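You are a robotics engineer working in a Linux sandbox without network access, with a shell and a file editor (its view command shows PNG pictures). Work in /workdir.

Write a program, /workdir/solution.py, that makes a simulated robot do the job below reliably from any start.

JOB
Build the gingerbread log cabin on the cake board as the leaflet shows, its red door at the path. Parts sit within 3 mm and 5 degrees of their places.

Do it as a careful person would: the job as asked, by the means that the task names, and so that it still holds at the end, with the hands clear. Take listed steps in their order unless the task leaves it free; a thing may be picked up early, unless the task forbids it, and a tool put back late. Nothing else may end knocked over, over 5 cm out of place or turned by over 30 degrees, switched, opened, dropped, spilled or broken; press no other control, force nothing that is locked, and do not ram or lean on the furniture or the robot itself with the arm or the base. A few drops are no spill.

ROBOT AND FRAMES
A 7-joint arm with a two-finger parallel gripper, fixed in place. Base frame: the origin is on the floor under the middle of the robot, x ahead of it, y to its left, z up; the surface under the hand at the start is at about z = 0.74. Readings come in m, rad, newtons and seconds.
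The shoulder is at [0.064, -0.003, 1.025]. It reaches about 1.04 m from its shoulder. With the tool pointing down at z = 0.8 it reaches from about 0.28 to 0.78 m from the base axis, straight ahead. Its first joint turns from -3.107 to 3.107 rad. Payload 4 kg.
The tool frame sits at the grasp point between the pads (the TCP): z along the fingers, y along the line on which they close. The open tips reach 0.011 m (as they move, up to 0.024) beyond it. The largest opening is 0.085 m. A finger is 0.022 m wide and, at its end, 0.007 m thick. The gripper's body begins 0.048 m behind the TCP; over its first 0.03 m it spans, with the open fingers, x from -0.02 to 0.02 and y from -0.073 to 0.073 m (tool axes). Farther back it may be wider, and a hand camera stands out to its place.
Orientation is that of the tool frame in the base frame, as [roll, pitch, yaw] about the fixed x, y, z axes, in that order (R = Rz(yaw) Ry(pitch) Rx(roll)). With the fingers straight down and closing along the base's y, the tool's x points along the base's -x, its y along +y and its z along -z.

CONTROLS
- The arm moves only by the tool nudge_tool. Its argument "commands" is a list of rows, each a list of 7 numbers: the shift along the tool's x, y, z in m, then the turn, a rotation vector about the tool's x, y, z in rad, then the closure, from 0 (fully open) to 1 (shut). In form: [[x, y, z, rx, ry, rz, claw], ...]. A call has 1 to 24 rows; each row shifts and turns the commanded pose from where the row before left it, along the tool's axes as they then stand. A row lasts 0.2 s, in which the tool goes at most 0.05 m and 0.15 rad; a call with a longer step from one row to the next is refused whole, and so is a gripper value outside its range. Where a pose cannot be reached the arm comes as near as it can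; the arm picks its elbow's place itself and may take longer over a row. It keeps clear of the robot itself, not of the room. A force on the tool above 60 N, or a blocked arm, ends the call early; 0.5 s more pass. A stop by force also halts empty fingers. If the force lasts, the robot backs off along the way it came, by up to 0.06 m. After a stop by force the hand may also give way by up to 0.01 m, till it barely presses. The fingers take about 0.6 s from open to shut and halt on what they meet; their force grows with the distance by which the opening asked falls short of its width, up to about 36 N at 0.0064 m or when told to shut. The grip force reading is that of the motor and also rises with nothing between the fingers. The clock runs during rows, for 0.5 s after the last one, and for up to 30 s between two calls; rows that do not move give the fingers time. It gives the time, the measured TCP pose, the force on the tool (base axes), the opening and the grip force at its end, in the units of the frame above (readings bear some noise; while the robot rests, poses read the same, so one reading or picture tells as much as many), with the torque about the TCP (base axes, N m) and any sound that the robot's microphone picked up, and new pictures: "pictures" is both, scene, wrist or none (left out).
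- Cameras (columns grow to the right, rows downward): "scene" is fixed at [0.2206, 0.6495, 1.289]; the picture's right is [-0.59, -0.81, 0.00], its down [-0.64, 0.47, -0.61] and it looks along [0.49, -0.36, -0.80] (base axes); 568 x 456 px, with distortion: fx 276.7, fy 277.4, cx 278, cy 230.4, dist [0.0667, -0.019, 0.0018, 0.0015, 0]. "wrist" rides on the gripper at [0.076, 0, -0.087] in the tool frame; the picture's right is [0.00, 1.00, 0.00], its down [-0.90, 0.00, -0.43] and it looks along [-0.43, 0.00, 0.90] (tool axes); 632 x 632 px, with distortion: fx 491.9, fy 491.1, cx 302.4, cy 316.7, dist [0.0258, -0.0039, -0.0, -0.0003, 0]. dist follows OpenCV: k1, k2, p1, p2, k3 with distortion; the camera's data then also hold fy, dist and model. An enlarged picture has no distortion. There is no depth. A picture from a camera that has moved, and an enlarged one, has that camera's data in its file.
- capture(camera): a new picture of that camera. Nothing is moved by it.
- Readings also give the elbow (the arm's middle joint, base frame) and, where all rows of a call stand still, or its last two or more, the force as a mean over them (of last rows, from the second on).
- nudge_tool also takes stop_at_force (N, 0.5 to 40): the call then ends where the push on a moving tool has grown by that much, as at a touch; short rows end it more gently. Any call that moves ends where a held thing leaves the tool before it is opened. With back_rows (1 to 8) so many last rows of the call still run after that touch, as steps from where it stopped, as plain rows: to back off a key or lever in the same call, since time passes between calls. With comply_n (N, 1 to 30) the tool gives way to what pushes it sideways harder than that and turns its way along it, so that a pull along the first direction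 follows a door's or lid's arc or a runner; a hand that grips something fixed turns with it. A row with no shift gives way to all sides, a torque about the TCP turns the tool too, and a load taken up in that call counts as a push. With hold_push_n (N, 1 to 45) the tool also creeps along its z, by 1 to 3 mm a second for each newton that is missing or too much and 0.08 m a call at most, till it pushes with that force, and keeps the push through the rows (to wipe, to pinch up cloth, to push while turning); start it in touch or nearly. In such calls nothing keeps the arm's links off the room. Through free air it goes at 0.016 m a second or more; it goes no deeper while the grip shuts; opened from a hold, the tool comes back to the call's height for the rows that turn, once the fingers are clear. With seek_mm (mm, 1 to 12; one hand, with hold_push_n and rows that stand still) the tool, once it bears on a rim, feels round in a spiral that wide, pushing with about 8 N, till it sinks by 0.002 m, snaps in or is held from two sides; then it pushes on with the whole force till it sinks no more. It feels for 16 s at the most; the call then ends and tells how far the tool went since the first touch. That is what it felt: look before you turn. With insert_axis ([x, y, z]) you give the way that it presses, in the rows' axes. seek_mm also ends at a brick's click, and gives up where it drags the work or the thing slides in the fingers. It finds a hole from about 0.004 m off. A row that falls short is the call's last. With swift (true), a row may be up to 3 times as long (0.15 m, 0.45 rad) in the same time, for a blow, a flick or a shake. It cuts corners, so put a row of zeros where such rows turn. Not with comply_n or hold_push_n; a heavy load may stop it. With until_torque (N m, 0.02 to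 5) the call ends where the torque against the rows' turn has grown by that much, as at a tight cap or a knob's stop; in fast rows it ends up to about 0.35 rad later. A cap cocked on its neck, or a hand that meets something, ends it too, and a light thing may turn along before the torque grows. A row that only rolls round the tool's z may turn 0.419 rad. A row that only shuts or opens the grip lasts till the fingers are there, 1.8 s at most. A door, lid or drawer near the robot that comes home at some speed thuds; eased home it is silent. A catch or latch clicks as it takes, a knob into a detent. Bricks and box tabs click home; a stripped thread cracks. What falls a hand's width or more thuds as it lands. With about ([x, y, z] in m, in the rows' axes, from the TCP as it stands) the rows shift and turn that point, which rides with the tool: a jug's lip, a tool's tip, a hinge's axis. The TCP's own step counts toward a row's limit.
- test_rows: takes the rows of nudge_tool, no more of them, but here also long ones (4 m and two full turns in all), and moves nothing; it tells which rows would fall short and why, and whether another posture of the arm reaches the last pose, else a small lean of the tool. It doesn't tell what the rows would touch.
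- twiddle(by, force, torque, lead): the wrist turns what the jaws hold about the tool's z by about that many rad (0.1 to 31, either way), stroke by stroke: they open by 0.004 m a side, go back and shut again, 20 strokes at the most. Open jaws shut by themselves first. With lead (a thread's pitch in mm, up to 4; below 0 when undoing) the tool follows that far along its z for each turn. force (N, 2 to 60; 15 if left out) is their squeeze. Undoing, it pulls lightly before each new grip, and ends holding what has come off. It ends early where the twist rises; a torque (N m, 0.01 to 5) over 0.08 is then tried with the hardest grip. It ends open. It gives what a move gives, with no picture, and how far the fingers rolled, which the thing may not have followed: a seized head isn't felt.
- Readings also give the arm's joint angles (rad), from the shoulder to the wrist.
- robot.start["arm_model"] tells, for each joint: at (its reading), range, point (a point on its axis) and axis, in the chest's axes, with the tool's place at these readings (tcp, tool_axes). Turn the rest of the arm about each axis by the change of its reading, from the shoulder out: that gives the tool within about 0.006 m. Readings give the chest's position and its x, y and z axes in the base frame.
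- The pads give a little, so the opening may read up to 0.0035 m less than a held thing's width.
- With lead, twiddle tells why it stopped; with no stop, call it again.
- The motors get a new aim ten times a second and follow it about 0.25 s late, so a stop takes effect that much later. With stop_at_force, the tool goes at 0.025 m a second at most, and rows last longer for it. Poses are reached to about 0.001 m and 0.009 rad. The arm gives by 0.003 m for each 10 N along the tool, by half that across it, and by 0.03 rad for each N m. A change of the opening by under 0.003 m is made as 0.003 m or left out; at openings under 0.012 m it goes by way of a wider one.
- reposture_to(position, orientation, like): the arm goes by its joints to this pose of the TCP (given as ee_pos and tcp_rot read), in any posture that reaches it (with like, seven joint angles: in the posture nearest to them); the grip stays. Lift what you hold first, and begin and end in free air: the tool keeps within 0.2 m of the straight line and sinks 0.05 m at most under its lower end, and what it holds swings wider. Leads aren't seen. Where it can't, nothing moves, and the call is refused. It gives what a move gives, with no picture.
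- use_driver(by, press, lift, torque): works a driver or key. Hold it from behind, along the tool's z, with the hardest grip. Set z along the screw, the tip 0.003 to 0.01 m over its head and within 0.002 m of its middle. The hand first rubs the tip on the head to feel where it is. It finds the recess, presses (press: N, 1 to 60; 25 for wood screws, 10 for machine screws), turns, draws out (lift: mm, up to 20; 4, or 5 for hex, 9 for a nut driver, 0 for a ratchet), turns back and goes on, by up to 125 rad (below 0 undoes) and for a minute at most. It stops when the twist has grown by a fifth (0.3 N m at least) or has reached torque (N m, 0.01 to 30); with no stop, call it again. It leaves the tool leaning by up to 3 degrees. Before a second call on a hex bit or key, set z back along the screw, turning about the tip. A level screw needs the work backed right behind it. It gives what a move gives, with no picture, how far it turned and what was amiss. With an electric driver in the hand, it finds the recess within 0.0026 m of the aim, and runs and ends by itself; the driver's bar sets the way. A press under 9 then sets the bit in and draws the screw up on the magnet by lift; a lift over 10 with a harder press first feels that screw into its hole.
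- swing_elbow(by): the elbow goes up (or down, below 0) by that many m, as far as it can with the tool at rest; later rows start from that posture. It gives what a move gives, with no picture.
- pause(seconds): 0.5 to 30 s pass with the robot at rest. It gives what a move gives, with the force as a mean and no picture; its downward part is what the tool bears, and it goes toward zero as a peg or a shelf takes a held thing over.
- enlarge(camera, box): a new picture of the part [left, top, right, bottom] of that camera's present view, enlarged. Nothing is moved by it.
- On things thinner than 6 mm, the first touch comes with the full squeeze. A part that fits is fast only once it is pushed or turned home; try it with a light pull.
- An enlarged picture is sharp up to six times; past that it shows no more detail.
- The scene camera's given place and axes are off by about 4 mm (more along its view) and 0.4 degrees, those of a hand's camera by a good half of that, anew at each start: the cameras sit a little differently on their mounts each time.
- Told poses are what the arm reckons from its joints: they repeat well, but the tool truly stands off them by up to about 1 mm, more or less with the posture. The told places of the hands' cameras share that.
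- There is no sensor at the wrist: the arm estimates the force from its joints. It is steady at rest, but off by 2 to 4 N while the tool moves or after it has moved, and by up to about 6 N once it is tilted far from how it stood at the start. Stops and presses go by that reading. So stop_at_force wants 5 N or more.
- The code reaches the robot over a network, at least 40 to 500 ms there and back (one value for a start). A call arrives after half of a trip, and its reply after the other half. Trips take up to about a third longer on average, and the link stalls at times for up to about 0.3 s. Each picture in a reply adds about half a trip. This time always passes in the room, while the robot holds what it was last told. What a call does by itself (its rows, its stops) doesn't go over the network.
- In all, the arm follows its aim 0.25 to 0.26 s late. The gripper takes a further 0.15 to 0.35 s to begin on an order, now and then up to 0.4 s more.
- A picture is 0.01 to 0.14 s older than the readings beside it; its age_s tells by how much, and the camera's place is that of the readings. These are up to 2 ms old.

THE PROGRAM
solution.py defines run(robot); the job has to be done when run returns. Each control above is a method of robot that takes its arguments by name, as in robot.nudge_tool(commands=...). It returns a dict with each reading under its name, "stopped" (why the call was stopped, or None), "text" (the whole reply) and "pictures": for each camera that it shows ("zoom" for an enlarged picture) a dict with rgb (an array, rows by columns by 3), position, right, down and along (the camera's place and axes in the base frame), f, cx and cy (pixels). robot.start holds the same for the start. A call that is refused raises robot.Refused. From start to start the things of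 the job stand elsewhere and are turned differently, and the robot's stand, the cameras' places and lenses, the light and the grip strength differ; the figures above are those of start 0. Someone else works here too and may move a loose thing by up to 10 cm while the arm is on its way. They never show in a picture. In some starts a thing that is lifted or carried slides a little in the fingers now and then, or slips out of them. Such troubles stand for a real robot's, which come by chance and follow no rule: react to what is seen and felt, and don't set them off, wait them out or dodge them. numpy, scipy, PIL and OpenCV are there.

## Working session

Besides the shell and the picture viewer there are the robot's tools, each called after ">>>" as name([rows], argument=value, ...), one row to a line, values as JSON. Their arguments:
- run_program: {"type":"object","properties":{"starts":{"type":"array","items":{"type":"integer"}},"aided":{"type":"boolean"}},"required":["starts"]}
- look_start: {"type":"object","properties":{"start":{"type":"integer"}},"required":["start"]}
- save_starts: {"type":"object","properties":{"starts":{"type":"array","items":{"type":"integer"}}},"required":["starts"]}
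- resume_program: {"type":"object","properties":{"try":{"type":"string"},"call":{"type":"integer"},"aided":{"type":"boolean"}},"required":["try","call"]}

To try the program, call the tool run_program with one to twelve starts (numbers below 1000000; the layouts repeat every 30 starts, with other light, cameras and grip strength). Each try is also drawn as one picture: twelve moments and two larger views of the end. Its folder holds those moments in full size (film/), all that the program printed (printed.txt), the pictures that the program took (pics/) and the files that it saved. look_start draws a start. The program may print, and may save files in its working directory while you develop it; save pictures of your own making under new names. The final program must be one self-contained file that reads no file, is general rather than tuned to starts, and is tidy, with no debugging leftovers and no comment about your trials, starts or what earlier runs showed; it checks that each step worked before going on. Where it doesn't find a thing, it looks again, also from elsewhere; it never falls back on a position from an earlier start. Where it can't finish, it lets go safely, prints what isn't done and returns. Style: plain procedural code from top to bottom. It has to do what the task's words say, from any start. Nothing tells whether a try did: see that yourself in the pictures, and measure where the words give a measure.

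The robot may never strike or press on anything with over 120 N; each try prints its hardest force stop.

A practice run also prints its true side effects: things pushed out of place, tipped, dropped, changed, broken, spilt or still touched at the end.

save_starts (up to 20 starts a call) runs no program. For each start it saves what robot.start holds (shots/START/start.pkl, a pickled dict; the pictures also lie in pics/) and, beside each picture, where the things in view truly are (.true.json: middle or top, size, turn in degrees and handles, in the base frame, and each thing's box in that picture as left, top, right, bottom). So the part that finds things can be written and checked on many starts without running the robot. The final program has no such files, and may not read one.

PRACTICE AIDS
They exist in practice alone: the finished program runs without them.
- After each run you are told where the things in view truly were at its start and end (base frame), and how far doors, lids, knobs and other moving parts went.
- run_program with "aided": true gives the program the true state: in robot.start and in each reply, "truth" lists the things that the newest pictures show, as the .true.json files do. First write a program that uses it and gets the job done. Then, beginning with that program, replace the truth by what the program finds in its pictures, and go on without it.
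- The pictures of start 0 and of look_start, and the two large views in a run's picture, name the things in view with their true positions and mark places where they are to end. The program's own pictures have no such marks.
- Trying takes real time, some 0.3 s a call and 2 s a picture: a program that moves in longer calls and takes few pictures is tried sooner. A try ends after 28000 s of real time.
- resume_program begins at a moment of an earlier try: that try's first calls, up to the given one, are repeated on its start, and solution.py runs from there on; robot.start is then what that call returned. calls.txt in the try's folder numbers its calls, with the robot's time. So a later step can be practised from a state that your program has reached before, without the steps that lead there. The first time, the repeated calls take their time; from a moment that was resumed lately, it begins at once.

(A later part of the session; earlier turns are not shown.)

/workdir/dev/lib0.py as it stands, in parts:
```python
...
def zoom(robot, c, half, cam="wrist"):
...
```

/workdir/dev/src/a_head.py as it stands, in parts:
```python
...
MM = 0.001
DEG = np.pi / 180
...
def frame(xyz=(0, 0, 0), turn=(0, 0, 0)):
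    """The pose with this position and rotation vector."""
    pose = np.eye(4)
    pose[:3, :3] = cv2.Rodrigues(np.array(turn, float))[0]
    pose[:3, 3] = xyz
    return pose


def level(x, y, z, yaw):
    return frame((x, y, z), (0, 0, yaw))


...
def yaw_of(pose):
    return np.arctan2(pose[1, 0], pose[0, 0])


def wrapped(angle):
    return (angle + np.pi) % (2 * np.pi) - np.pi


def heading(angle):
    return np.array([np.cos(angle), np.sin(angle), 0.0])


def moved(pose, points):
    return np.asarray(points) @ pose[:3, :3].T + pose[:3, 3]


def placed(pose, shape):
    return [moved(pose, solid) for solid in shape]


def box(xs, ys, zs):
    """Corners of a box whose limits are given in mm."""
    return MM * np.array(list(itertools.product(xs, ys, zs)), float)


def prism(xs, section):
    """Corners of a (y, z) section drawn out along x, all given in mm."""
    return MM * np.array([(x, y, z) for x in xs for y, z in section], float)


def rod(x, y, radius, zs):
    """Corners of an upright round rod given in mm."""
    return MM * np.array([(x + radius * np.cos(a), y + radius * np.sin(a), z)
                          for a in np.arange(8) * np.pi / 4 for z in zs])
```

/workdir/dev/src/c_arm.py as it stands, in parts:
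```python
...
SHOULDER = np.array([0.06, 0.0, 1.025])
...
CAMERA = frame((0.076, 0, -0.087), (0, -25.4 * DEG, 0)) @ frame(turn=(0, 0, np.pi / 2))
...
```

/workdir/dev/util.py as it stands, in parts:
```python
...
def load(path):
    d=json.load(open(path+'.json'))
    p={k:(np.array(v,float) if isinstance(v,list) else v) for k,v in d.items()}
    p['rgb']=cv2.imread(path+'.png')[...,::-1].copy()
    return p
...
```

View /workdir/dev/a.png

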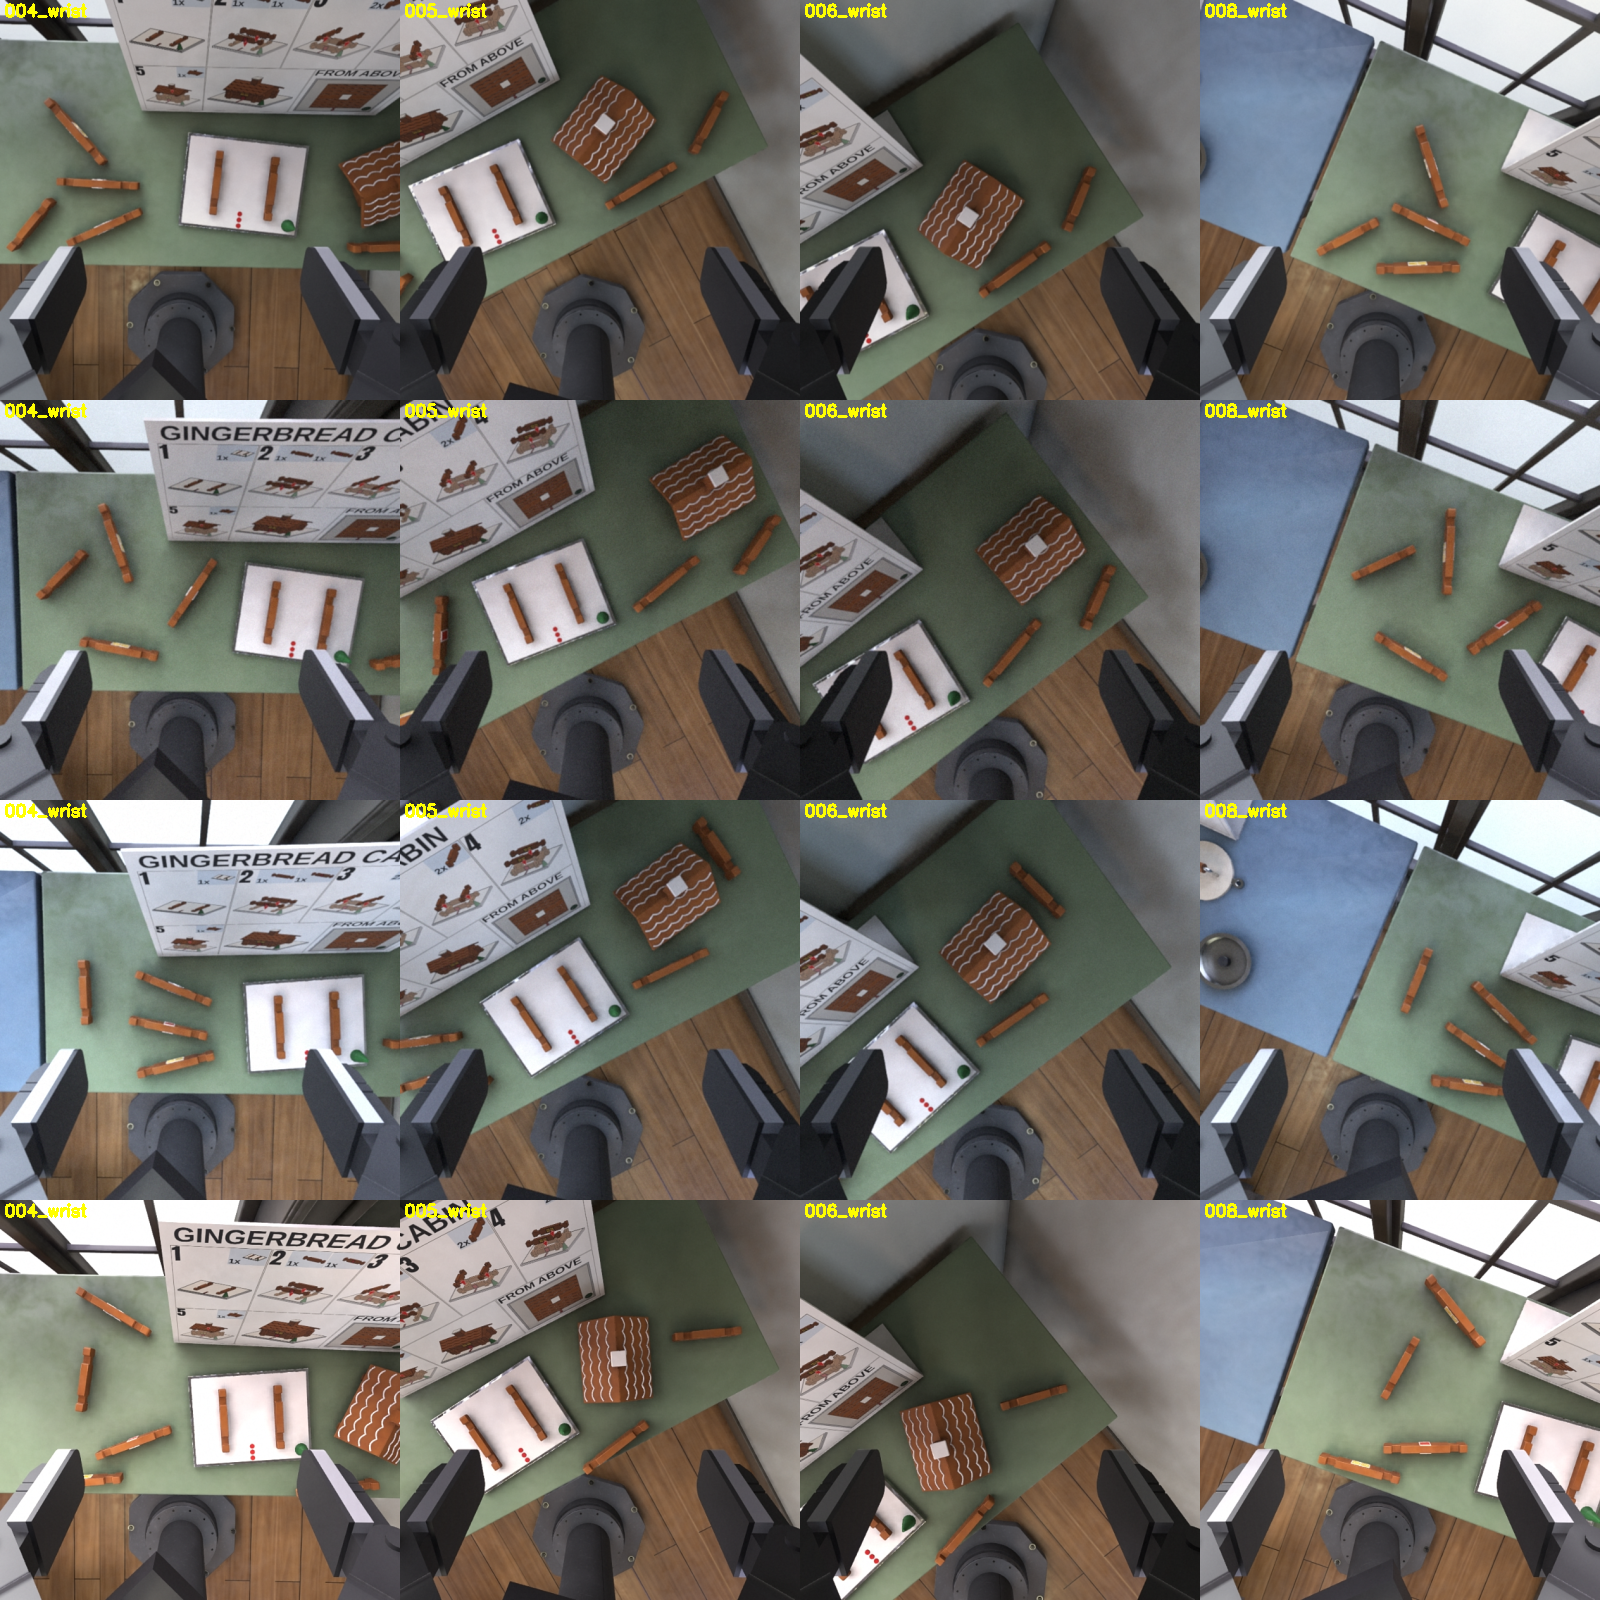

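View /workdir/dev/b.png

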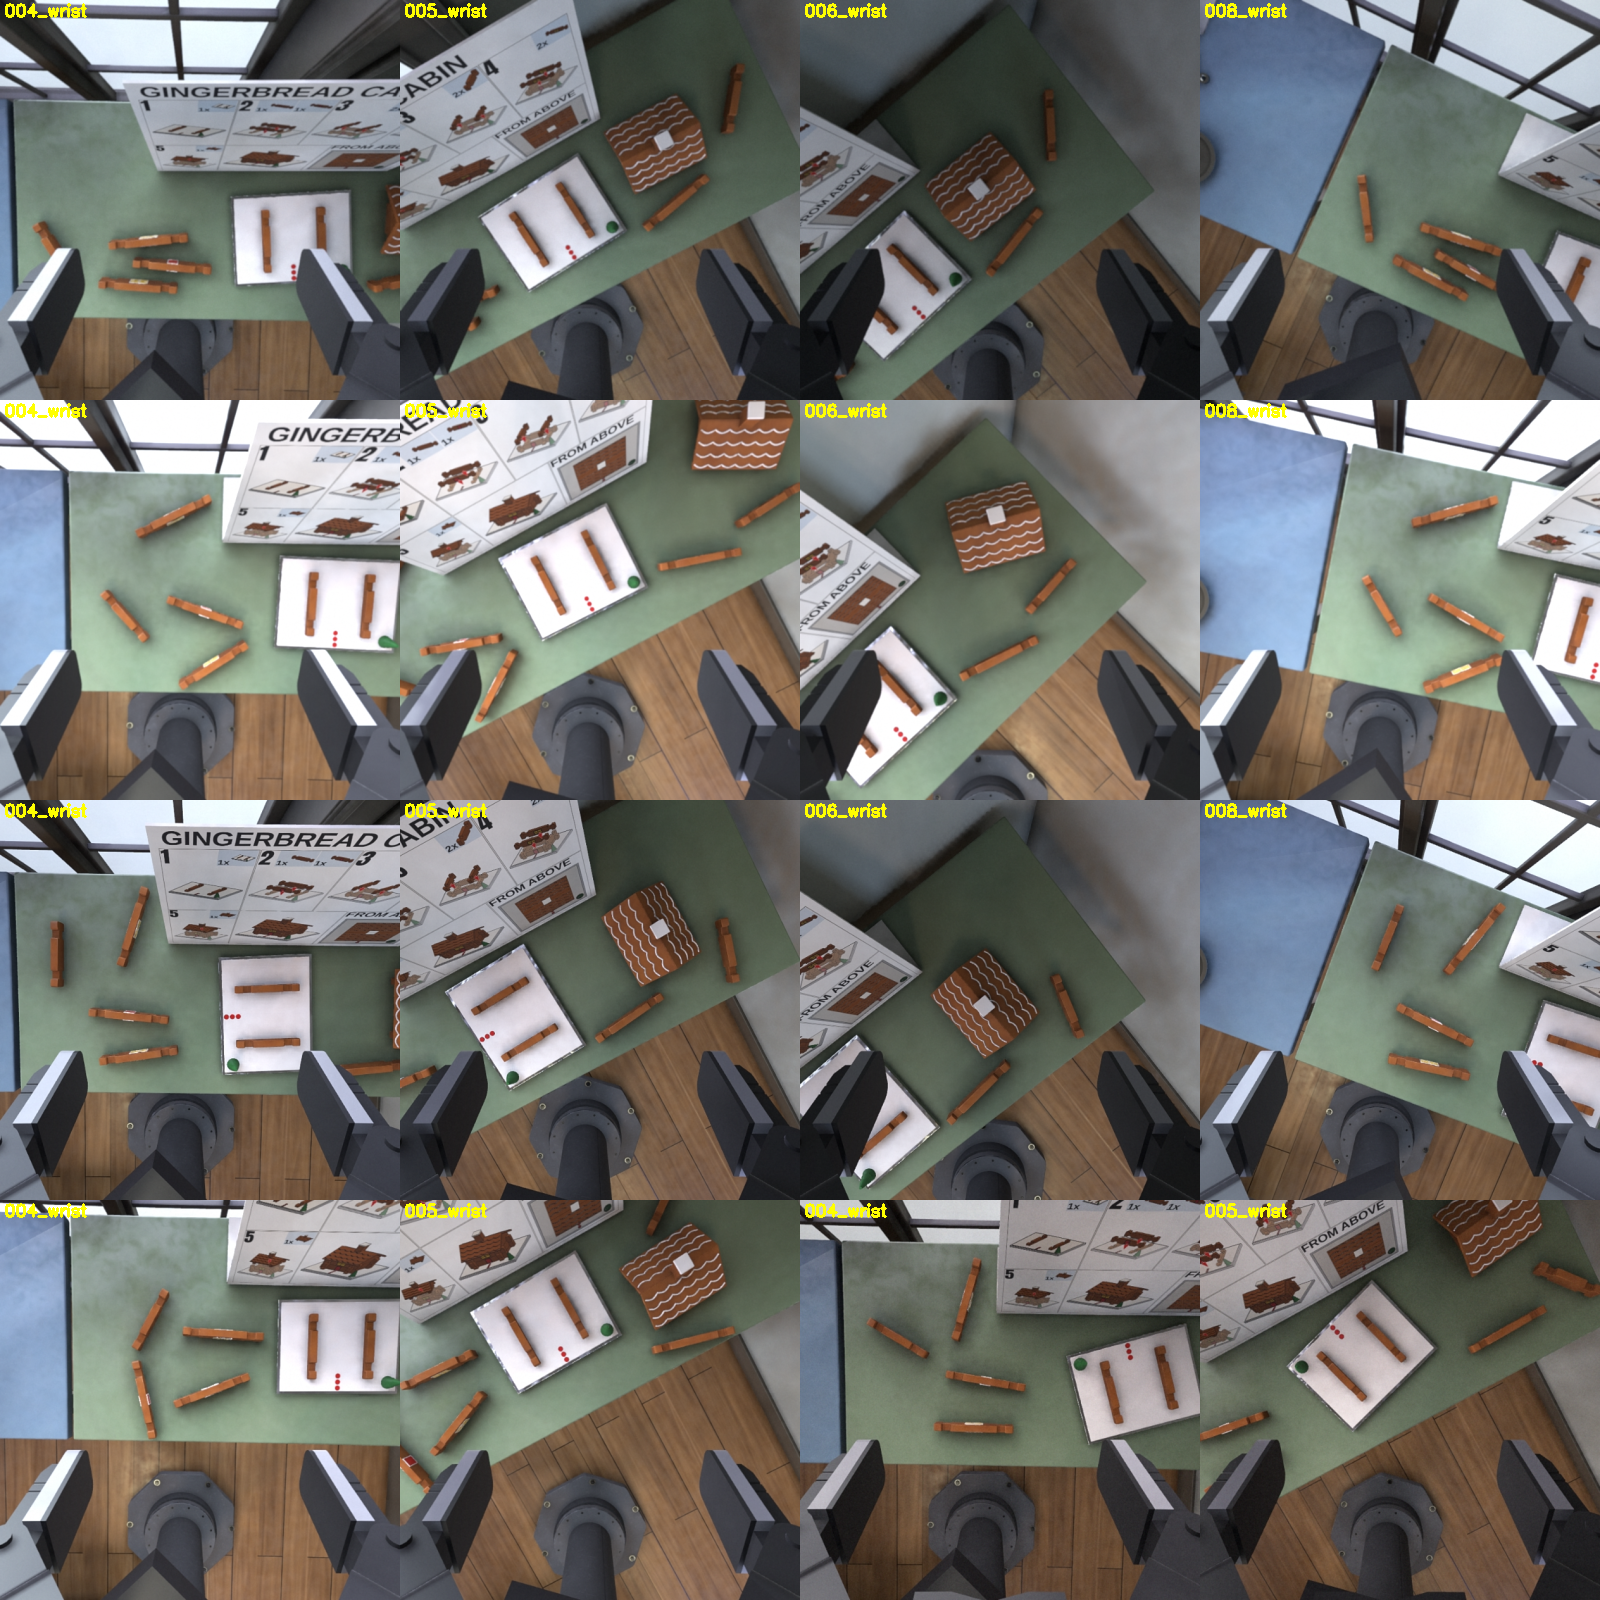

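```bash
cd /workdir; cat > dev/src/b_shapes.py <<'E'
# ---------------------------------------------------------------- the things and the hand

def timber(x0, x1, z0, z1, cut0=0.0, cut1=0.0):
    """A length of log with bevelled edges, its corners cut at either end; all in mm."""
    bevel, corners = 0.5, []
    for x, cut, inward in ((x0, cut0, 1), (x1, cut1, -1)):
        for (z, up), side in itertools.product(((z0, 1), (z1, -1)), (-1, 1)):
            for y, dz in ((6.5 - bevel, 0), (6.5, bevel)):
                corners += [(x + inward * cut, side * y, z + up * dz), (x + inward * dz, side * y, z + up * max(cut, dz))]
    return MM * np.unique(corners, axis=0)


def notched_log(half, low=-14):
    """A log along x, notched above and below near both ends."""
    inner, outer = half - 29.3, half - 14.7
    return [timber(-inner, inner, low, 14, 1.5, 1.5), timber(outer, half, low, 14, 1.5, 2),
            timber(-half, -outer, low, 14, 2, 1.5), timber(1 - half, half - 1, max(low, -7), 7)]


def roof_shape():
    """Two slabs, two gables and the chimney, from the middle of the underside, with x along the ridge."""
    slabs = [prism((-72, 72), [(0, 60), (63 * s, 20), (60.3 * s, 16), (0, 54)]) for s in (-1, 1)]
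    gables = [prism((x - 6.5, x + 6.5), [(-58, 1), (58, 1), (58, 17), (0, 54), (-58, 17)]) for x in (-50, 50)]
    return slabs + gables + [box((-11, 11), (-11, 11), (53, 84))]


LONG_LOG, SHORT_LOG = notched_log(72), notched_log(58)
BROWN = {"plain": LONG_LOG, "door": LONG_LOG, "window": LONG_LOG, "long": LONG_LOG, "short": SHORT_LOG,
         "roof": roof_shape()}
CHIMNEY_CAP = box((-12, 12), (-12, 12), (84, 89))

# The board's frame is on its icing, with the path toward -y.
BOARD_THICKNESS = 0.012
BOARD = box((-110, 110), (-85, 85), (-12, 0))
SILLS = [solid for x in (-0.05, 0.05) for solid in placed(level(x, 0, 0, np.pi / 2), notched_log(58, 0))]
SWEETS = MM * np.array([(0, -52, 2), (0, -63, 2), (0, -74, 2)])
TREE = np.vstack([rod(89, -64, 13, (0, 12)), rod(89, -64, 2, (36,))])
PLAN = [("plain", level(0, 0.036, 0.014, 0)), ("door", level(0, -0.036, 0.014, 0)),
        ("short", level(-0.05, 0, 0.028, np.pi / 2)), ("short", level(0.05, 0, 0.028, np.pi / 2)),
        ("window", level(0, 0.036, 0.042, 0)), ("window", level(0, -0.036, 0.042, 0)),
        ("roof", level(0, 0, 0.042, 0))]

# The leaflet's frame is at the middle of its lower front edge, with y toward its back.
LEAFLET = prism((-210, 210), [(0, 0), (115, 0), (66, 296), (60, 296)])


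def fingertip(opening):
    """How far the fingertips reach beyond the TCP."""
    return np.sqrt(0.057 ** 2 - (opening / 2 - 0.0055) ** 2) - 0.033


def fingers(opening):
    """The two fingers and their linkages in the tool frame."""
    y, z = opening / 2 / MM, fingertip(opening) / MM
    finger = [(y, z), (y + 7.5, z), (y + 15, z - 20), (y + 15, z - 40), (y, z - 40)]
    linkage = [(y, z - 39), (y + 32, z - 42), (73, -70), (73, -100), (0, -100), (0, -55)]
    return [prism(xs, [(side * a, b) for a, b in section])
            for xs, section in (((-11, 11), finger), ((-20, 20), linkage)) for side in (-1, 1)]


WRIST = [rod(0, 0, 46, (-78, -170)), rod(0, 0, 50, (-170, -260)), rod(0, 0, 50, (-260, -350)),
         box((58, 102), (-17, 17), (-118, -76)), box((35, 88), (-48, 48), (-178, -132)),
         box((-57, -30), (-18, 18), (-137, -83))]


E
cat > dev/src/d_see.py <<'E'
# ---------------------------------------------------------------- reading pictures

BROWN_LEVEL, GREEN_LEVEL = 0.25, 0.07


def project(view, points, camera=None):
    p = moved(inv(view["camera"] if camera is None else camera), points)
    return p[..., :2] / np.maximum(p[..., 2:], 0.005) * view["focal"] + view["centre"]


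def sample(image, pixels, outside=0):
    """Values of an image at a 2-D array of pixel positions."""
    method = cv2.INTER_NEAREST if image.dtype == np.uint8 else cv2.INTER_LINEAR
    return cv2.remap(image, pixels.astype(np.float32), None, method, borderValue=outside)


def silhouette(view, solids, grow=0):
    mask = np.zeros(view["red"].shape, np.uint8)
    for solid in solids:
        corners = np.round(8 * np.clip(project(view, solid), -3e4, 3e4)).astype(np.int32)
        cv2.fillConvexPoly(mask, cv2.convexHull(corners), 1, shift=3)
    return cv2.dilate(mask, np.ones((2 * grow + 1,) * 2, np.uint8))


def read_view(job):
    """The newest wrist picture without its distortion, with its colour measures and its camera."""
    picture = job.reading["pictures"]["wrist"]
    focal = np.array([picture["f"], picture.get("fy", picture["f"])])
    lens = np.array([[focal[0], 0, picture["cx"]], [0, focal[1], picture["cy"]], [0, 0, 1]])
    rgb = cv2.undistort(np.ascontiguousarray(picture["rgb"]), lens, np.array(picture.get("dist", [0] * 5), float))
    rgb = rgb.astype(np.float32)
    r, g, b = np.log(cv2.GaussianBlur(rgb, (0, 0), 0.8) + 3).transpose(2, 0, 1)
    axes = Rotation.from_matrix(np.column_stack([picture["right"], picture["down"], picture["along"]]))
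    told = frame(picture["position"], axes.as_rotvec())
    view = {"rgb": rgb, "red": r - g, "green": g - (r + b) / 2, "focal": focal, "centre": lens[:2, 2],
            "told": told, "camera": told @ job.mount, "tool": job.tool}
    hidden = silhouette(view, placed(job.tool, fingers(job.reading["grip_width"])), 7 if job.calibrated else 22)
    hidden[:8] = hidden[-8:] = hidden[:, :8] = hidden[:, -8:] = 1
    view["hidden"] = hidden
    return view


def outline(view, solids, blocked):
    """Points along the visible outline of some solids, with their pixels and outward directions."""
    points, normals = [], []
    for solid in solids:
        pixels = project(view, solid)
        ring = cv2.convexHull(pixels.astype(np.float32), returnPoints=False)[:, 0]
        sides = pixels[np.roll(ring, -1)] - pixels[ring]
        lengths = norm(sides, axis=1) + 1e-9
        ends = np.cumsum(lengths)
        run = np.arange(0, ends[-1], max(3, ends[-1] / 400))
        k = np.searchsorted(ends, run)
        share = ((ends[k] - run) / lengths[k])[:, None]
        points.append(share * solid[ring[k]] + (1 - share) * solid[np.roll(ring, -1)[k]])
        normals.append(sides[k, ::-1] * (1, -1) / lengths[k, None])
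    points, normals = np.vstack(points), np.vstack(normals)
    pixels = project(view, points)
    line = pixels[:, None] + normals[:, None] * np.array([-4, 0, 2, 4, 6])[:, None]
    covered = sample(blocked | silhouette(view, solids), line[:, 2:], 1).any(1) | sample(view["hidden"], line, 1).any(1)
    return points[~covered], pixels[~covered], normals[~covered]


def find_edges(view, pixels, normals, reach, gap):
    """How far along each normal the gingerbread ends, and whether it does; thinner gaps are icing."""
    steps = np.arange(-reach - 2, reach + gap + 1)
    brown = sample(view["red"], pixels[:, None] + normals[:, None] * steps[:, None]) > BROWN_LEVEL
    window = np.lib.stride_tricks.sliding_window_view(brown, 2 + gap, axis=1)
    ends = window[..., :2].all(2) & ~window[..., 2:].any(2)
    at = steps[:ends.shape[1]] + 1.5
    offset, found = at[np.argmin(np.abs(at) + 1000 * ~ends, axis=1)], ends.any(1)
    fine = np.arange(-3, 3.1, 0.5)
    for _ in range(2):
        colour = sample(view["rgb"], pixels[:, None] + normals[:, None] * (offset[:, None] + fine)[..., None])
        colour -= colour[:, -2:].mean(1, keepdims=True)
        inside = colour[:, :2].mean(1)
        share = np.einsum("ntc,nc->nt", colour, inside) / (np.sum(inside ** 2, 1)[:, None] + 1)
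        offset = offset + np.clip(0.5 * np.clip(share, 0, 1)[:, 2:-2].sum(1) - 2.25, -1.5, 1.5)
    return offset, found


def match(view, solids, blocked, reach):
    """The outline's points, the edges found for them within reach (m), and the pixels to a metre there."""
    points, pixels, normals = outline(view, solids, blocked)
    if len(points) == 0:
        return points, pixels, normals, np.zeros(0), np.zeros(0, bool), 1.0
    scale = view["focal"][0] / np.median(norm(points - view["camera"][:3, 3], axis=1))
    offset, found = find_edges(view, pixels, normals, int(reach * scale) + 2, int(np.clip(0.004 * scale, 3, 20)))
    return points, pixels + normals * offset[:, None], normals, offset, found, scale


def agreement(views, solids, others, tolerance=0.0008):
    """How many points of the solids' outline lie on an edge in the views, and how many do not."""
    good = bad = 0
    for view in views:
        _, _, _, offset, found, scale = match(view, solids, silhouette(view, others), tolerance)
        hits = np.sum(found & (np.abs(offset) < 0.8 + tolerance * scale))
        good, bad = good + hits, bad + len(found) - hits
    return good, bad


def fit(views, shape, pose, spread, others, reach, mount_spread=0.0):
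    """Shifts and turns a shape until its outline lies on the gingerbread's edges in the views.

    spread is how far the pose may be off along and about its own axes, and reach how far the edges may be.
    Returns the pose and, where mount_spread leaves it free, the correction of the camera on its mount.
    """
    sigma = np.concatenate([spread, mount_spread * np.array([1, 1, 1, 2, 2, 2])])
    free = np.flatnonzero(sigma)
    blocked = [silhouette(view, others) for view in views]
    x = np.zeros(12)

    def state(x):
        d = x * sigma
        return pose @ frame(d[:3], d[3:6]), frame(d[6:9], d[9:])

    def misses(x, found):
        guess, mount = state(x)
        return np.concatenate([np.sum((project(view, moved(guess, points), view["camera"] @ mount) - edges) * normals, 1)
                               for view, (points, edges, normals, _) in zip(views, found)])

    for within in np.geomspace(reach, min(reach, 0.0008), 3 + int(reach / 0.004)):
        guess, mount = state(x)
        found = []
        for view, mask in zip(views, blocked):
            view = {**view, "camera": view["camera"] @ mount}
            points, edges, normals, _, ok, scale = match(view, placed(guess, shape), mask, within)
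            found.append((moved(inv(guess), points[ok]), edges[ok], normals[ok], np.full(ok.sum(), within * scale)))
        softness = 0.4 + 0.3 * np.concatenate([f[3] for f in found])
        for _ in range(3):
            miss = misses(x, found)
            slope = np.stack([(misses(x + 1e-3 * np.eye(12)[k], found) - miss) / 1e-3 for k in free], 1)
            weight = 1 / (1 + (miss / softness) ** 2) / (1 + softness) ** 2
            x[free] -= np.linalg.solve(slope.T @ (slope * weight[:, None]) + np.eye(len(free)),
                                       slope.T @ (weight * miss) + x[free])
    return state(x)


E
cat > dev/src/e_survey.py <<'E'
# ---------------------------------------------------------------- charting the table

CELL = 0.003
CHART_ORIGIN = np.array([-0.2, -0.6])
CHART = CHART_ORIGIN + CELL * np.stack(np.meshgrid(np.arange(512), np.arange(540)), -1)
ON_TABLE = np.array([0.02, 0.02, 0, 0, 0, 0.2])


def cells(points):
    return (np.asarray(points)[..., :2] - CHART_ORIGIN) / CELL


def footprint(solid, grow=0.0):
    """The cells of the chart that lie under a solid, or within so much of it."""
    mask = np.zeros(CHART.shape[:2], np.uint8)
    cv2.fillConvexPoly(mask, cv2.convexHull(np.round(cells(solid)).astype(np.int32)), 1)
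    size = 2 * int(round(grow / CELL)) + 1
    return cv2.dilate(mask, cv2.getStructuringElement(cv2.MORPH_ELLIPSE, (size, size))) > 0


def layers(views, height, blockers=()):
    """For each view and cell at this height: whether it is seen, and whether it is green or brown."""
    points = np.dstack([CHART, np.full(CHART.shape[:2], height)])
    seen, green, brown = [], [], []
    for view in views:
        pixels = project(view, points)
        seen.append(sample(view["hidden"] | silhouette(view, blockers, 4), pixels, 1) == 0)
        red = sample(view["red"], pixels)
        green.append(seen[-1] & (sample(cv2.blur(view["green"], (3, 3)), pixels) > GREEN_LEVEL) & (red < 0.08))
        brown.append(seen[-1] & (red > BROWN_LEVEL))
    return np.array(seen), np.array(green), np.array(brown)


def brown_chart(job, views, height, blockers):
    """Gingerbread on the table at this height, each cell from the view most nearly above it; 0.5 is unseen."""
    seen, _, brown = layers(views, height, blockers)
    distance = np.array([norm(CHART - view["camera"][:2, 3], axis=2) for view in views]) + 10 * ~seen
    chart = np.take_along_axis(brown, distance.argmin(0)[None], 0)[0].astype(np.float32)
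    chart[~seen.any(0)] = 0.5
    return chart * footprint(job.table, 0.003) * ~footprint(moved(job.leaflet, LEAFLET))


def best_place(chart, patches, yaws):
    """Where a pattern of weighted rectangles (x0, x1, y0, y1 in mm, weight) scores best: score, x, y, yaw."""
    size = int(max(np.hypot(max(map(abs, p[:2])), max(map(abs, p[2:4]))) for p in patches) * MM / CELL) + 1
    grid = np.stack(np.meshgrid(*[np.arange(-size, size + 1) * CELL / MM] * 2), -1)
    best = (-np.inf, 0, 0, 0)
    for yaw in yaws:
        x, y = grid @ heading(yaw)[:2], grid @ heading(yaw + np.pi / 2)[:2]
        masks = [((x >= x0) & (x < x1) & (y >= y0) & (y < y1), weight) for x0, x1, y0, y1, weight in patches]
        kernel = sum(weight * mask / mask.sum() for mask, weight in masks).astype(np.float32)
        _, score, _, at = cv2.minMaxLoc(cv2.filter2D(chart.astype(np.float32), -1, kernel))
        best = max(best, (score, *CHART[at[1], at[0]], yaw))
    return best


def find_table(job, views):
    """Corners of the green table top as far as the views show it, or None."""
    bare = layers(views, job.height)[1].any(0).astype(np.uint8)
    count, labels, stats, _ = cv2.connectedComponentsWithStats(cv2.morphologyEx(bare, cv2.MORPH_OPEN, np.ones((5, 5))))
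    areas = stats[1:, cv2.CC_STAT_AREA] * CELL ** 2
    if count < 2 or areas.max() < 0.03:
        return None
    top = np.isin(labels, 1 + np.flatnonzero(areas > 0.15 * areas.max()))
    corners = cv2.boxPoints(cv2.minAreaRect(CHART[top].astype(np.float32)))
    return np.column_stack([corners, np.full(4, job.height)])


def table_frame(job):
    """A frame at the middle of the table top, x along it and y toward its back, and its half sizes."""
    sides = sorted([job.table[1] - job.table[0], job.table[2] - job.table[1]], key=norm)
    middle = job.table.mean(0)
    back = sides[0] * np.sign(sides[0] @ (middle - SHOULDER))
    return level(*middle, np.arctan2(back[1], back[0]) - np.pi / 2), norm(sides[1]) / 2, norm(sides[0]) / 2


def find_leaflet(job, covered):
    """The leaflet's pose: its foot covers a strip of the table, with bare table before and beside it."""
    pattern = [(-206, 206, 3, 30, 0.5), (-206, 206, 30, 100, 0.5), (-210, 210, -12, 0, -0.5),
               (-228, -212, 0, 80, -0.25), (212, 228, 0, 80, -0.25)]
    score, x, y, yaw = best_place(covered, pattern, yaw_of(table_frame(job)[0]) + np.arange(-30, 31) * DEG)
    return level(x, y, job.height, yaw) if score > 0.65 else None


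def find_board(job, views, covered):
    """The board's pose: its oblong on the table, turned so that the sweets and the tree are where they belong."""
    pattern = [(-108, 108, -83, 83, 1), (-125, -113, -85, 85, -0.15), (113, 125, -85, 85, -0.15),
               (-110, 110, -100, -88, -0.15), (-110, 110, 88, 100, -0.15)]
    chart = covered & ~footprint(moved(job.leaflet, LEAFLET), 0.006)
    score, x, y, yaw = best_place(chart, pattern, np.arange(0, 180, 3) * DEG)
    options = []
    for pose in (level(x, y, job.height + BOARD_THICKNESS, yaw + turn) for turn in (0, np.pi)):
        marks = 0
        for view in views:
            visible = 1 - view["hidden"]
            marks += np.sum(silhouette(view, [moved(pose, SWEETS)], 8) & visible & (view["red"] > 0.75))
            marks += np.sum(silhouette(view, [moved(pose, TREE)], 3) & visible & (view["red"] < -0.35))
        options.append((marks, pose))
    (fewer, _), (more, pose) = sorted(options, key=lambda option: option[0])
    return pose if score > 0.7 and more > 3 * fewer + 50 else None


def solids_of(part):
    return placed(part["pose"], BROWN[part["kind"]] + [CHIMNEY_CAP] * (part["kind"] == "roof"))


def cabin_shape(job):
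    """The gingerbread on the board, in the board's frame."""
    return SILLS + [solid for kind, slot in PLAN[:job.built] for solid in placed(slot, BROWN[kind])]


def scenery(job, but=None):
    """Everything that stands on the table, except for one loose part or the board."""
    solids = [moved(job.leaflet, LEAFLET), moved(job.board, TREE), moved(job.board, SWEETS)]
    if but is not job.board:
        solids += placed(job.board, cabin_shape(job))
    if job.held is not None and but is not job.held:
        solids += solids_of({"kind": job.held["kind"], "pose": job.tool @ job.held["grip"]})
    return solids + [solid for part in job.parts if part is not but for solid in solids_of(part)]


def fit_part(views, part, others, reach):
    """The part fitted as it rests on the table, with the number of outline points that agree and that do not."""
    stance = level(*part["pose"][:3, 3], 0)
    shape = placed(inv(stance) @ part["pose"], BROWN[part["kind"]])
    pose = fit(views, shape, stance, ON_TABLE, others, reach)[0]
    good, bad = agreement(views, placed(pose, shape), others, 0.0015)
    return {**part, "pose": pose @ inv(stance) @ part["pose"]}, good, bad


def best_fit(views, guesses, others):
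    """The guess whose outline fits the views best, or None if none fits."""
    fits = [fit_part(views, {"kind": kind, "pose": pose}, others, 0.012) for kind, pose in guesses]
    part, good, bad = max(fits, key=lambda f: f[1] - f[2])
    return part if good > max(40, 1.2 * bad) else None


def find_parts(job, views):
    """Lists the loose parts on the table: first the roof, then the logs, upright or on their sides."""
    job.parts = []
    board = footprint(moved(job.board, box((-75, 75), (-62, 62), (0,))))
    chart = brown_chart(job, views, job.height + 0.03, scenery(job)) * ~board
    score, x, y, yaw = best_place(cv2.morphologyEx(chart, cv2.MORPH_CLOSE, np.ones((3, 3))),
                                  [(-70, 70, -62, 62, 1)], np.arange(0, 180, 6) * DEG)
    if score > 0.7:
        roof = best_fit(views, [("roof", level(x, y, job.height, yaw + turn)) for turn in (0, np.pi / 2)], scenery(job))
        job.parts += [roof] if roof else []
    chart = brown_chart(job, views, job.height + 0.012, scenery(job)) * ~board
    pattern = [(-55, 55, -4, 4, 0.7), (-72, 72, -7, 7, 0.4), (-55, 55, -22, 22, -0.1)]
    for _ in range(12):
        score, x, y, yaw = best_place(chart, pattern, np.arange(0, 180, 5) * DEG)
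        if score < 0.65:
            break
        run = np.arange(-0.09, 0.091, 0.002)
        along = sample(chart, cells(np.array([x, y, 0]) + run[:, None] * heading(yaw))[None])[0] > 0.4
        pieces = np.cumsum(~along)
        middle = np.array([x, y, 0]) + run[pieces == pieces[len(run) // 2]].mean() * heading(yaw)
        stances = [level(*middle[:2], job.height + 0.014, yaw),
                   level(*middle[:2], job.height + 0.0065, yaw) @ frame(turn=(np.pi / 2, 0, 0))]
        log = best_fit(views, list(itertools.product(("long", "short"), stances)), scenery(job))
        job.parts += [log] if log else []
        spent = np.vstack(solids_of(log)) if log else moved(stances[0], box((-55, 55), (-4, 4), (0,)))
        chart = chart * ~footprint(spent, 0.006)


E
cat > dev/off.py <<'E'
import sys,glob,json,re,time; sys.path.insert(0,'/workdir/dev')
import numpy as np, cv2, types
from util import load
src=''.join(open(f).read() for f in sorted(glob.glob('/workdir/dev/src/*.py')))
open('/workdir/dev/main.py','w').write(src.rstrip()+'\n')
import main as M
from main import *
np.set_printoptions(precision=4,suppress=True,linewidth=170)
def truth(s):
    th={}
    for c in ('scene','wrist'):
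        for t in json.load(open(f'/workdir/shots/{s%30}/pics/000_{c}.true.json'))['things']: th[(t['name'],tuple(t['centre']))]=t
    return list(th.values())
def newjob():
    return types.SimpleNamespace(mount=np.eye(4),calibrated=False,height=0.74,built=0,held=None,parts=[])
def view_of(job,path,width=0.0853):
    p=load(path); T=np.eye(4); T[:3,:3]=Rotation.from_matrix(np.column_stack([p['right'],p['down'],p['along']])).as_matrix(); T[:3,3]=p['position']
    job.tool=T@inv(CAMERA); job.reading={'pictures':{'wrist':p},'grip_width':width}
    return read_view(job)
def draw(v,solids,others=(),im=None):
    if im is None:
        im=v['rgb'][...,::-1].astype(np.uint8).copy()
        cv2.drawContours(im,cv2.findContours(v['hidden'],cv2.RETR_LIST,cv2.CHAIN_APPROX_SIMPLE)[0],-1,(255,0,255),1)
    pts,e,n,off,ok,sc=match(v,solids,silhouette(v,others),0.0008)
    for q,o,k in zip(project(v,pts),off,ok):
        cv2.circle(im,tuple(np.round(q*8).astype(int)),7,(0,255,0) if k and abs(o)<0.8+0.0008*sc else (0,0,255),-1,shift=3)
    return im
def wire(im,v,solid,col=(255,255,0)):
    cv2.polylines(im,[cv2.convexHull(project(v,solid).round().astype(np.int32))],True,col,1)
def sheet(ims,cols,size,out):
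    ims=[cv2.resize(i,(size,size),interpolation=cv2.INTER_AREA) for i in ims]
    while len(ims)%cols: ims.append(np.zeros_like(ims[0]))
    cv2.imwrite(out,np.vstack([np.hstack(ims[i:i+cols]) for i in range(0,len(ims),cols)]))
E
cat > dev/t6.py <<'E'
from off import *
ims=[]
for s in map(int,sys.argv[1:]):
    job=newjob(); t0=time.time()
    views=[view_of(job,f[:-4]) for f in sorted(glob.glob(f'/workdir/runs/007_start{s}/pics/00[1-9]_wrist.png'))]
    job.table=find_table(job,views); T,a,b=table_frame(job)
    covered=footprint(job.table)&~layers(views,job.height)[1].any(0)
    job.leaflet=find_leaflet(job,covered)
    job.board=find_board(job,views,covered); b0=job.board
    job.board=fit(views,SILLS,job.board,ON_TABLE,scenery(job,job.board),0.012)[0]
    find_parts(job,views)
    print(s,'table',T[:2,3],round(yaw_of(T)/DEG,1),round(2*a,3),round(2*b,3),'leaflet',moved(job.leaflet,[0,.0575,0])[:2],round(yaw_of(job.leaflet)/DEG),'board',b0[:2,3],job.board[:2,3],round(yaw_of(job.board)/DEG,1),round(time.time()-t0,1))
    out=[]
    for t in truth(s):
        if 'leaflet' in t['name'] or 'board' in t['name']: print('    true',t['name'],t['centre'][:2],t['yaw']); continue
        p=min(job.parts,key=lambda p:norm(p['pose'][:2,3]-t['centre'][:2]))
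        out.append(f"{t['name'].split()[0]}={p['kind']}{'' if p['pose'][2,2]>.9 else '(FLAT)'} {norm(p['pose'][:2,3]-t['centre'][:2])*1000:.0f}mm {wrapped(2*(yaw_of(p['pose'])-t['yaw']*DEG))/2/DEG:.0f}")
    print('   ',len(job.parts),'; '.join(out))
    for v in views:
        im=draw(v,placed(job.board,SILLS),scenery(job,job.board))
        for p in job.parts: draw(v,placed(p['pose'],BROWN[p['kind']]),scenery(job,p),im)
        wire(im,v,moved(job.leaflet,LEAFLET)); wire(im,v,job.table); wire(im,v,moved(job.board,BOARD))
        ims.append(im)
sheet(ims[:4],2,632,'/workdir/dev/a.png')
E
python3 dev/t6.py 5 0 1 2 4 6 8 9
```

```text
5 table [0.5425 0.3285] -45.0 0.976 0.407 leaflet [0.6791 0.3782] -47 board [0.502 0.294] [0.5004 0.2953] -40.5 5.8
    true cake board [0.501, 0.299] -40.0
    7 door=long 4mm 0; long=long 3mm -0; short=short 4mm -1; window=long 3mm -0; short=short 3mm -0; window=long 5mm 0; cabin=roof 5mm 0
0 table [0.6145 0.3358] -44.8 0.983 0.412 leaflet [0.7105 0.4308] -45 board [0.574 0.315] [0.5732 0.3155] -54.4 5.4
    true cake board [0.574, 0.313] -55.0
    true cabin leaflet [0.712, 0.43] -45.0
    7 door=long 2mm -0; long=long 2mm 1; short=short 3mm -0; window=long 4mm -0; short=short 2mm -0; window=long 3mm 0; cabin=roof 5mm -1
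1 table [0.58  0.369] -45.0 0.98 0.412 leaflet [0.6777 0.4667] -45 board [0.529 0.348] [0.529  0.3488] -50.5 5.6
    true cake board [0.529, 0.349] -50.0
    7 door=long 1mm -0; long=long 1mm 0; short=short 1mm 0; window=long 2mm 0; short=short 0mm 0; window=long 1mm -0; cabin=roof 4mm -0
2 table [0.5762 0.2972] -44.6 0.98 0.409 leaflet [0.6744 0.3979] -45 board [0.562 0.24 ] [0.5626 0.2385] -52.0 6.2
    true cake board [0.562, 0.239] -52.0
    true cabin leaflet [0.677, 0.398] -45.0
    7 door=long 2mm 0; long=long 1mm -0; short=short 1mm -0; window=long 2mm 0; short=short 2mm -0; window=long 1mm 0; cabin=roof 6mm -1
4 table [0.6133 0.2642] -44.8 0.981 0.415 leaflet [0.6461 0.3932] -43 board [0.562 0.219] [0.5625 0.2187] -40.2 5.5
    true cake board [0.563, 0.218] -40.0
    7 door=long 1mm -1; long=long 2mm 0; short=short 1mm 0; window=long 1mm -0; short=short 1mm -1; window=long 1mm 0; cabin=roof 5mm -0
6 table [0.544  0.2622] -44.8 0.983 0.412 leaflet [0.6288 0.3715] -44 board [0.529 0.213] [0.5317 0.213 ] -40.6 5.4
    true cake board [0.531, 0.214] -41.0
    true cabin leaflet [0.631, 0.373] -44.0
    7 door=long 1mm 1; long=long 0mm -0; short=short 1mm -1; window=long 1mm -1; short=short 1mm -1; window=long 1mm -1; cabin=roof 6mm 1
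8 table [0.6505 0.2325] -45.0 0.984 0.412 leaflet [0.7459 0.3264] -44 board [0.631 0.207] [0.6315 0.2072] -46.0 5.4
    true cake board [0.63, 0.203] -47.0
    true cabin leaflet [0.748, 0.324] -45.0
    7 door=long 6mm -0; long=long 5mm 0; short=short 6mm 0; window=long 5mm 0; short=short 4mm 0; window=long 6mm -0; cabin=roof 6mm 1
9 table [0.579  0.2987] -44.7 0.978 0.41 leaflet [0.6744 0.3949] -45 board [0.526 0.282] [0.5256 0.2824] -131.8 8.2
    true cake board [0.525, 0.281] -132.0
    7 door=long 2mm -0; long=long 3mm -0; short=short 1mm -0; window=long 2mm 0; short=short 4mm -0; window=long 1mm 0; cabin=long 36mm 0
```

View /workdir/dev/a.png

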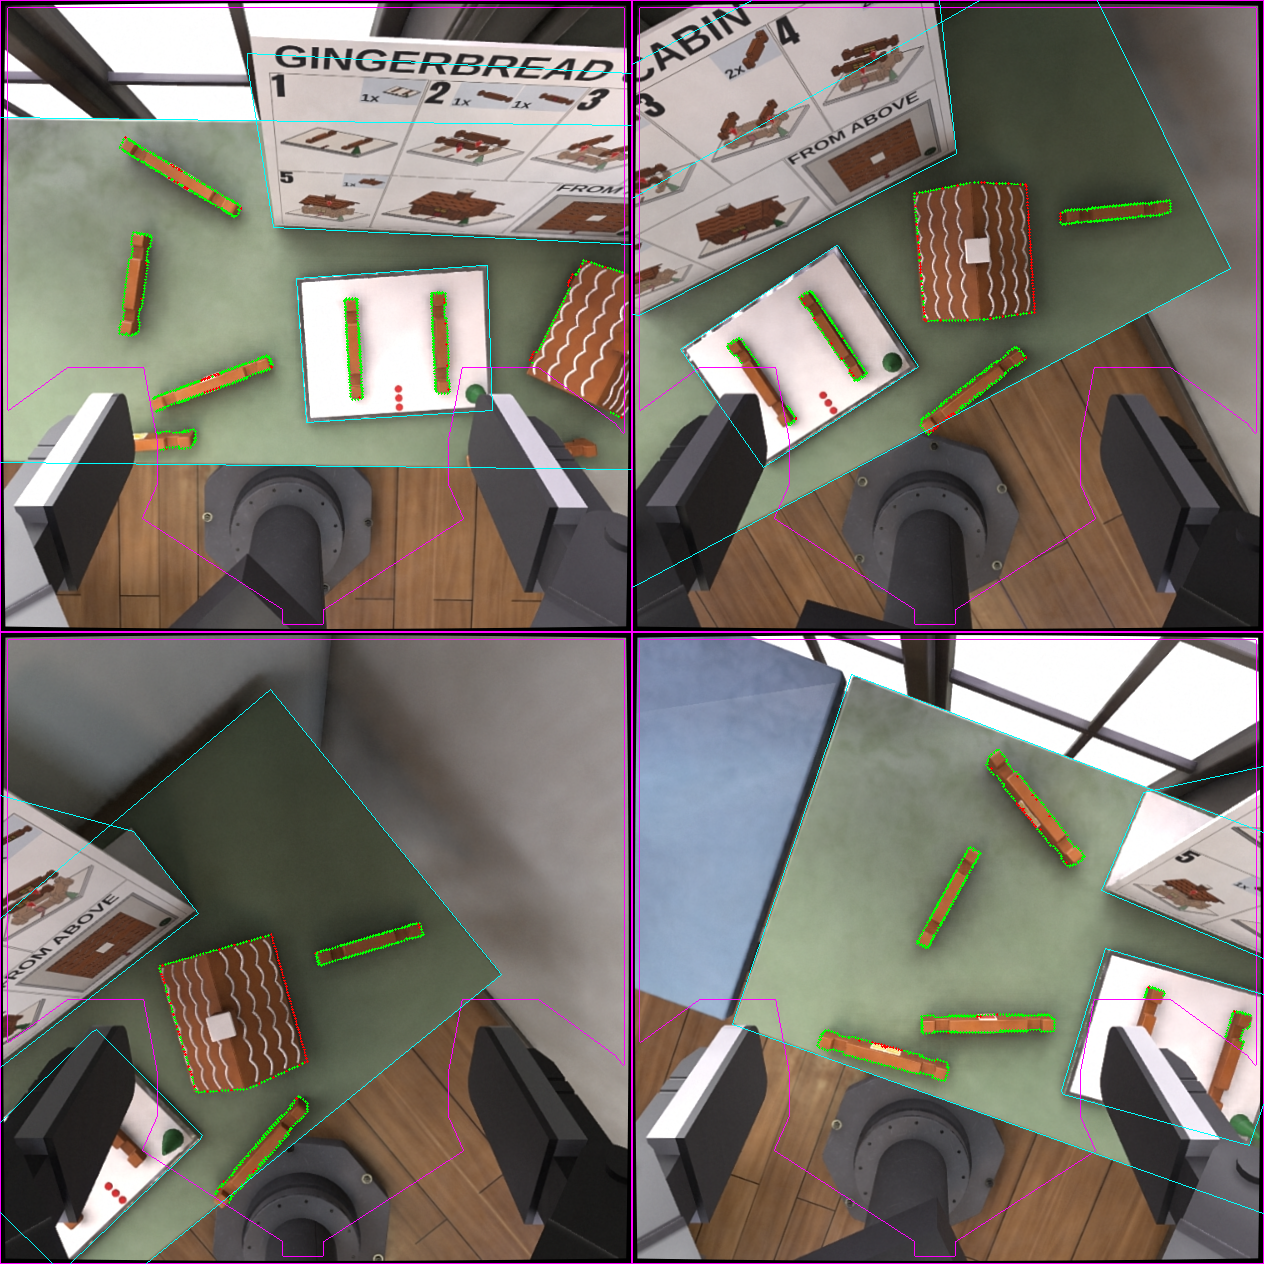

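```bash
cd /workdir; cat > dev/t7.py <<'E'
from off import *
ims=[]
for s in (5,4):
    job=newjob()
    views=[view_of(job,f[:-4]) for f in sorted(glob.glob(f'/workdir/runs/007_start{s}/pics/00[1-9]_wrist.png'))]
    job.table=find_table(job,views)
    covered=footprint(job.table)&~layers(views,job.height)[1].any(0)
    L=find_leaflet(job,covered)
    im=np.dstack([covered*200,footprint(moved(L,LEAFLET))*120,covered*200]).astype(np.uint8)[130:490,70:430]
    ims.append(cv2.resize(im,(632,632),interpolation=cv2.INTER_NEAREST))
fs=sorted(glob.glob('/workdir/runs/006_start0/pics/*zoom.png')); print(fs)
ims+= [cv2.imread(fs[0]),cv2.imread(fs[-1])]
sheet(ims,2,560,'/workdir/dev/a.png')
E
python3 dev/t7.py
```

```text
['/workdir/runs/006_start0/pics/024_zoom.png', '/workdir/runs/006_start0/pics/029_zoom.png', '/workdir/runs/006_start0/pics/035_zoom.png', '/workdir/runs/006_start0/pics/041_zoom.png']
```

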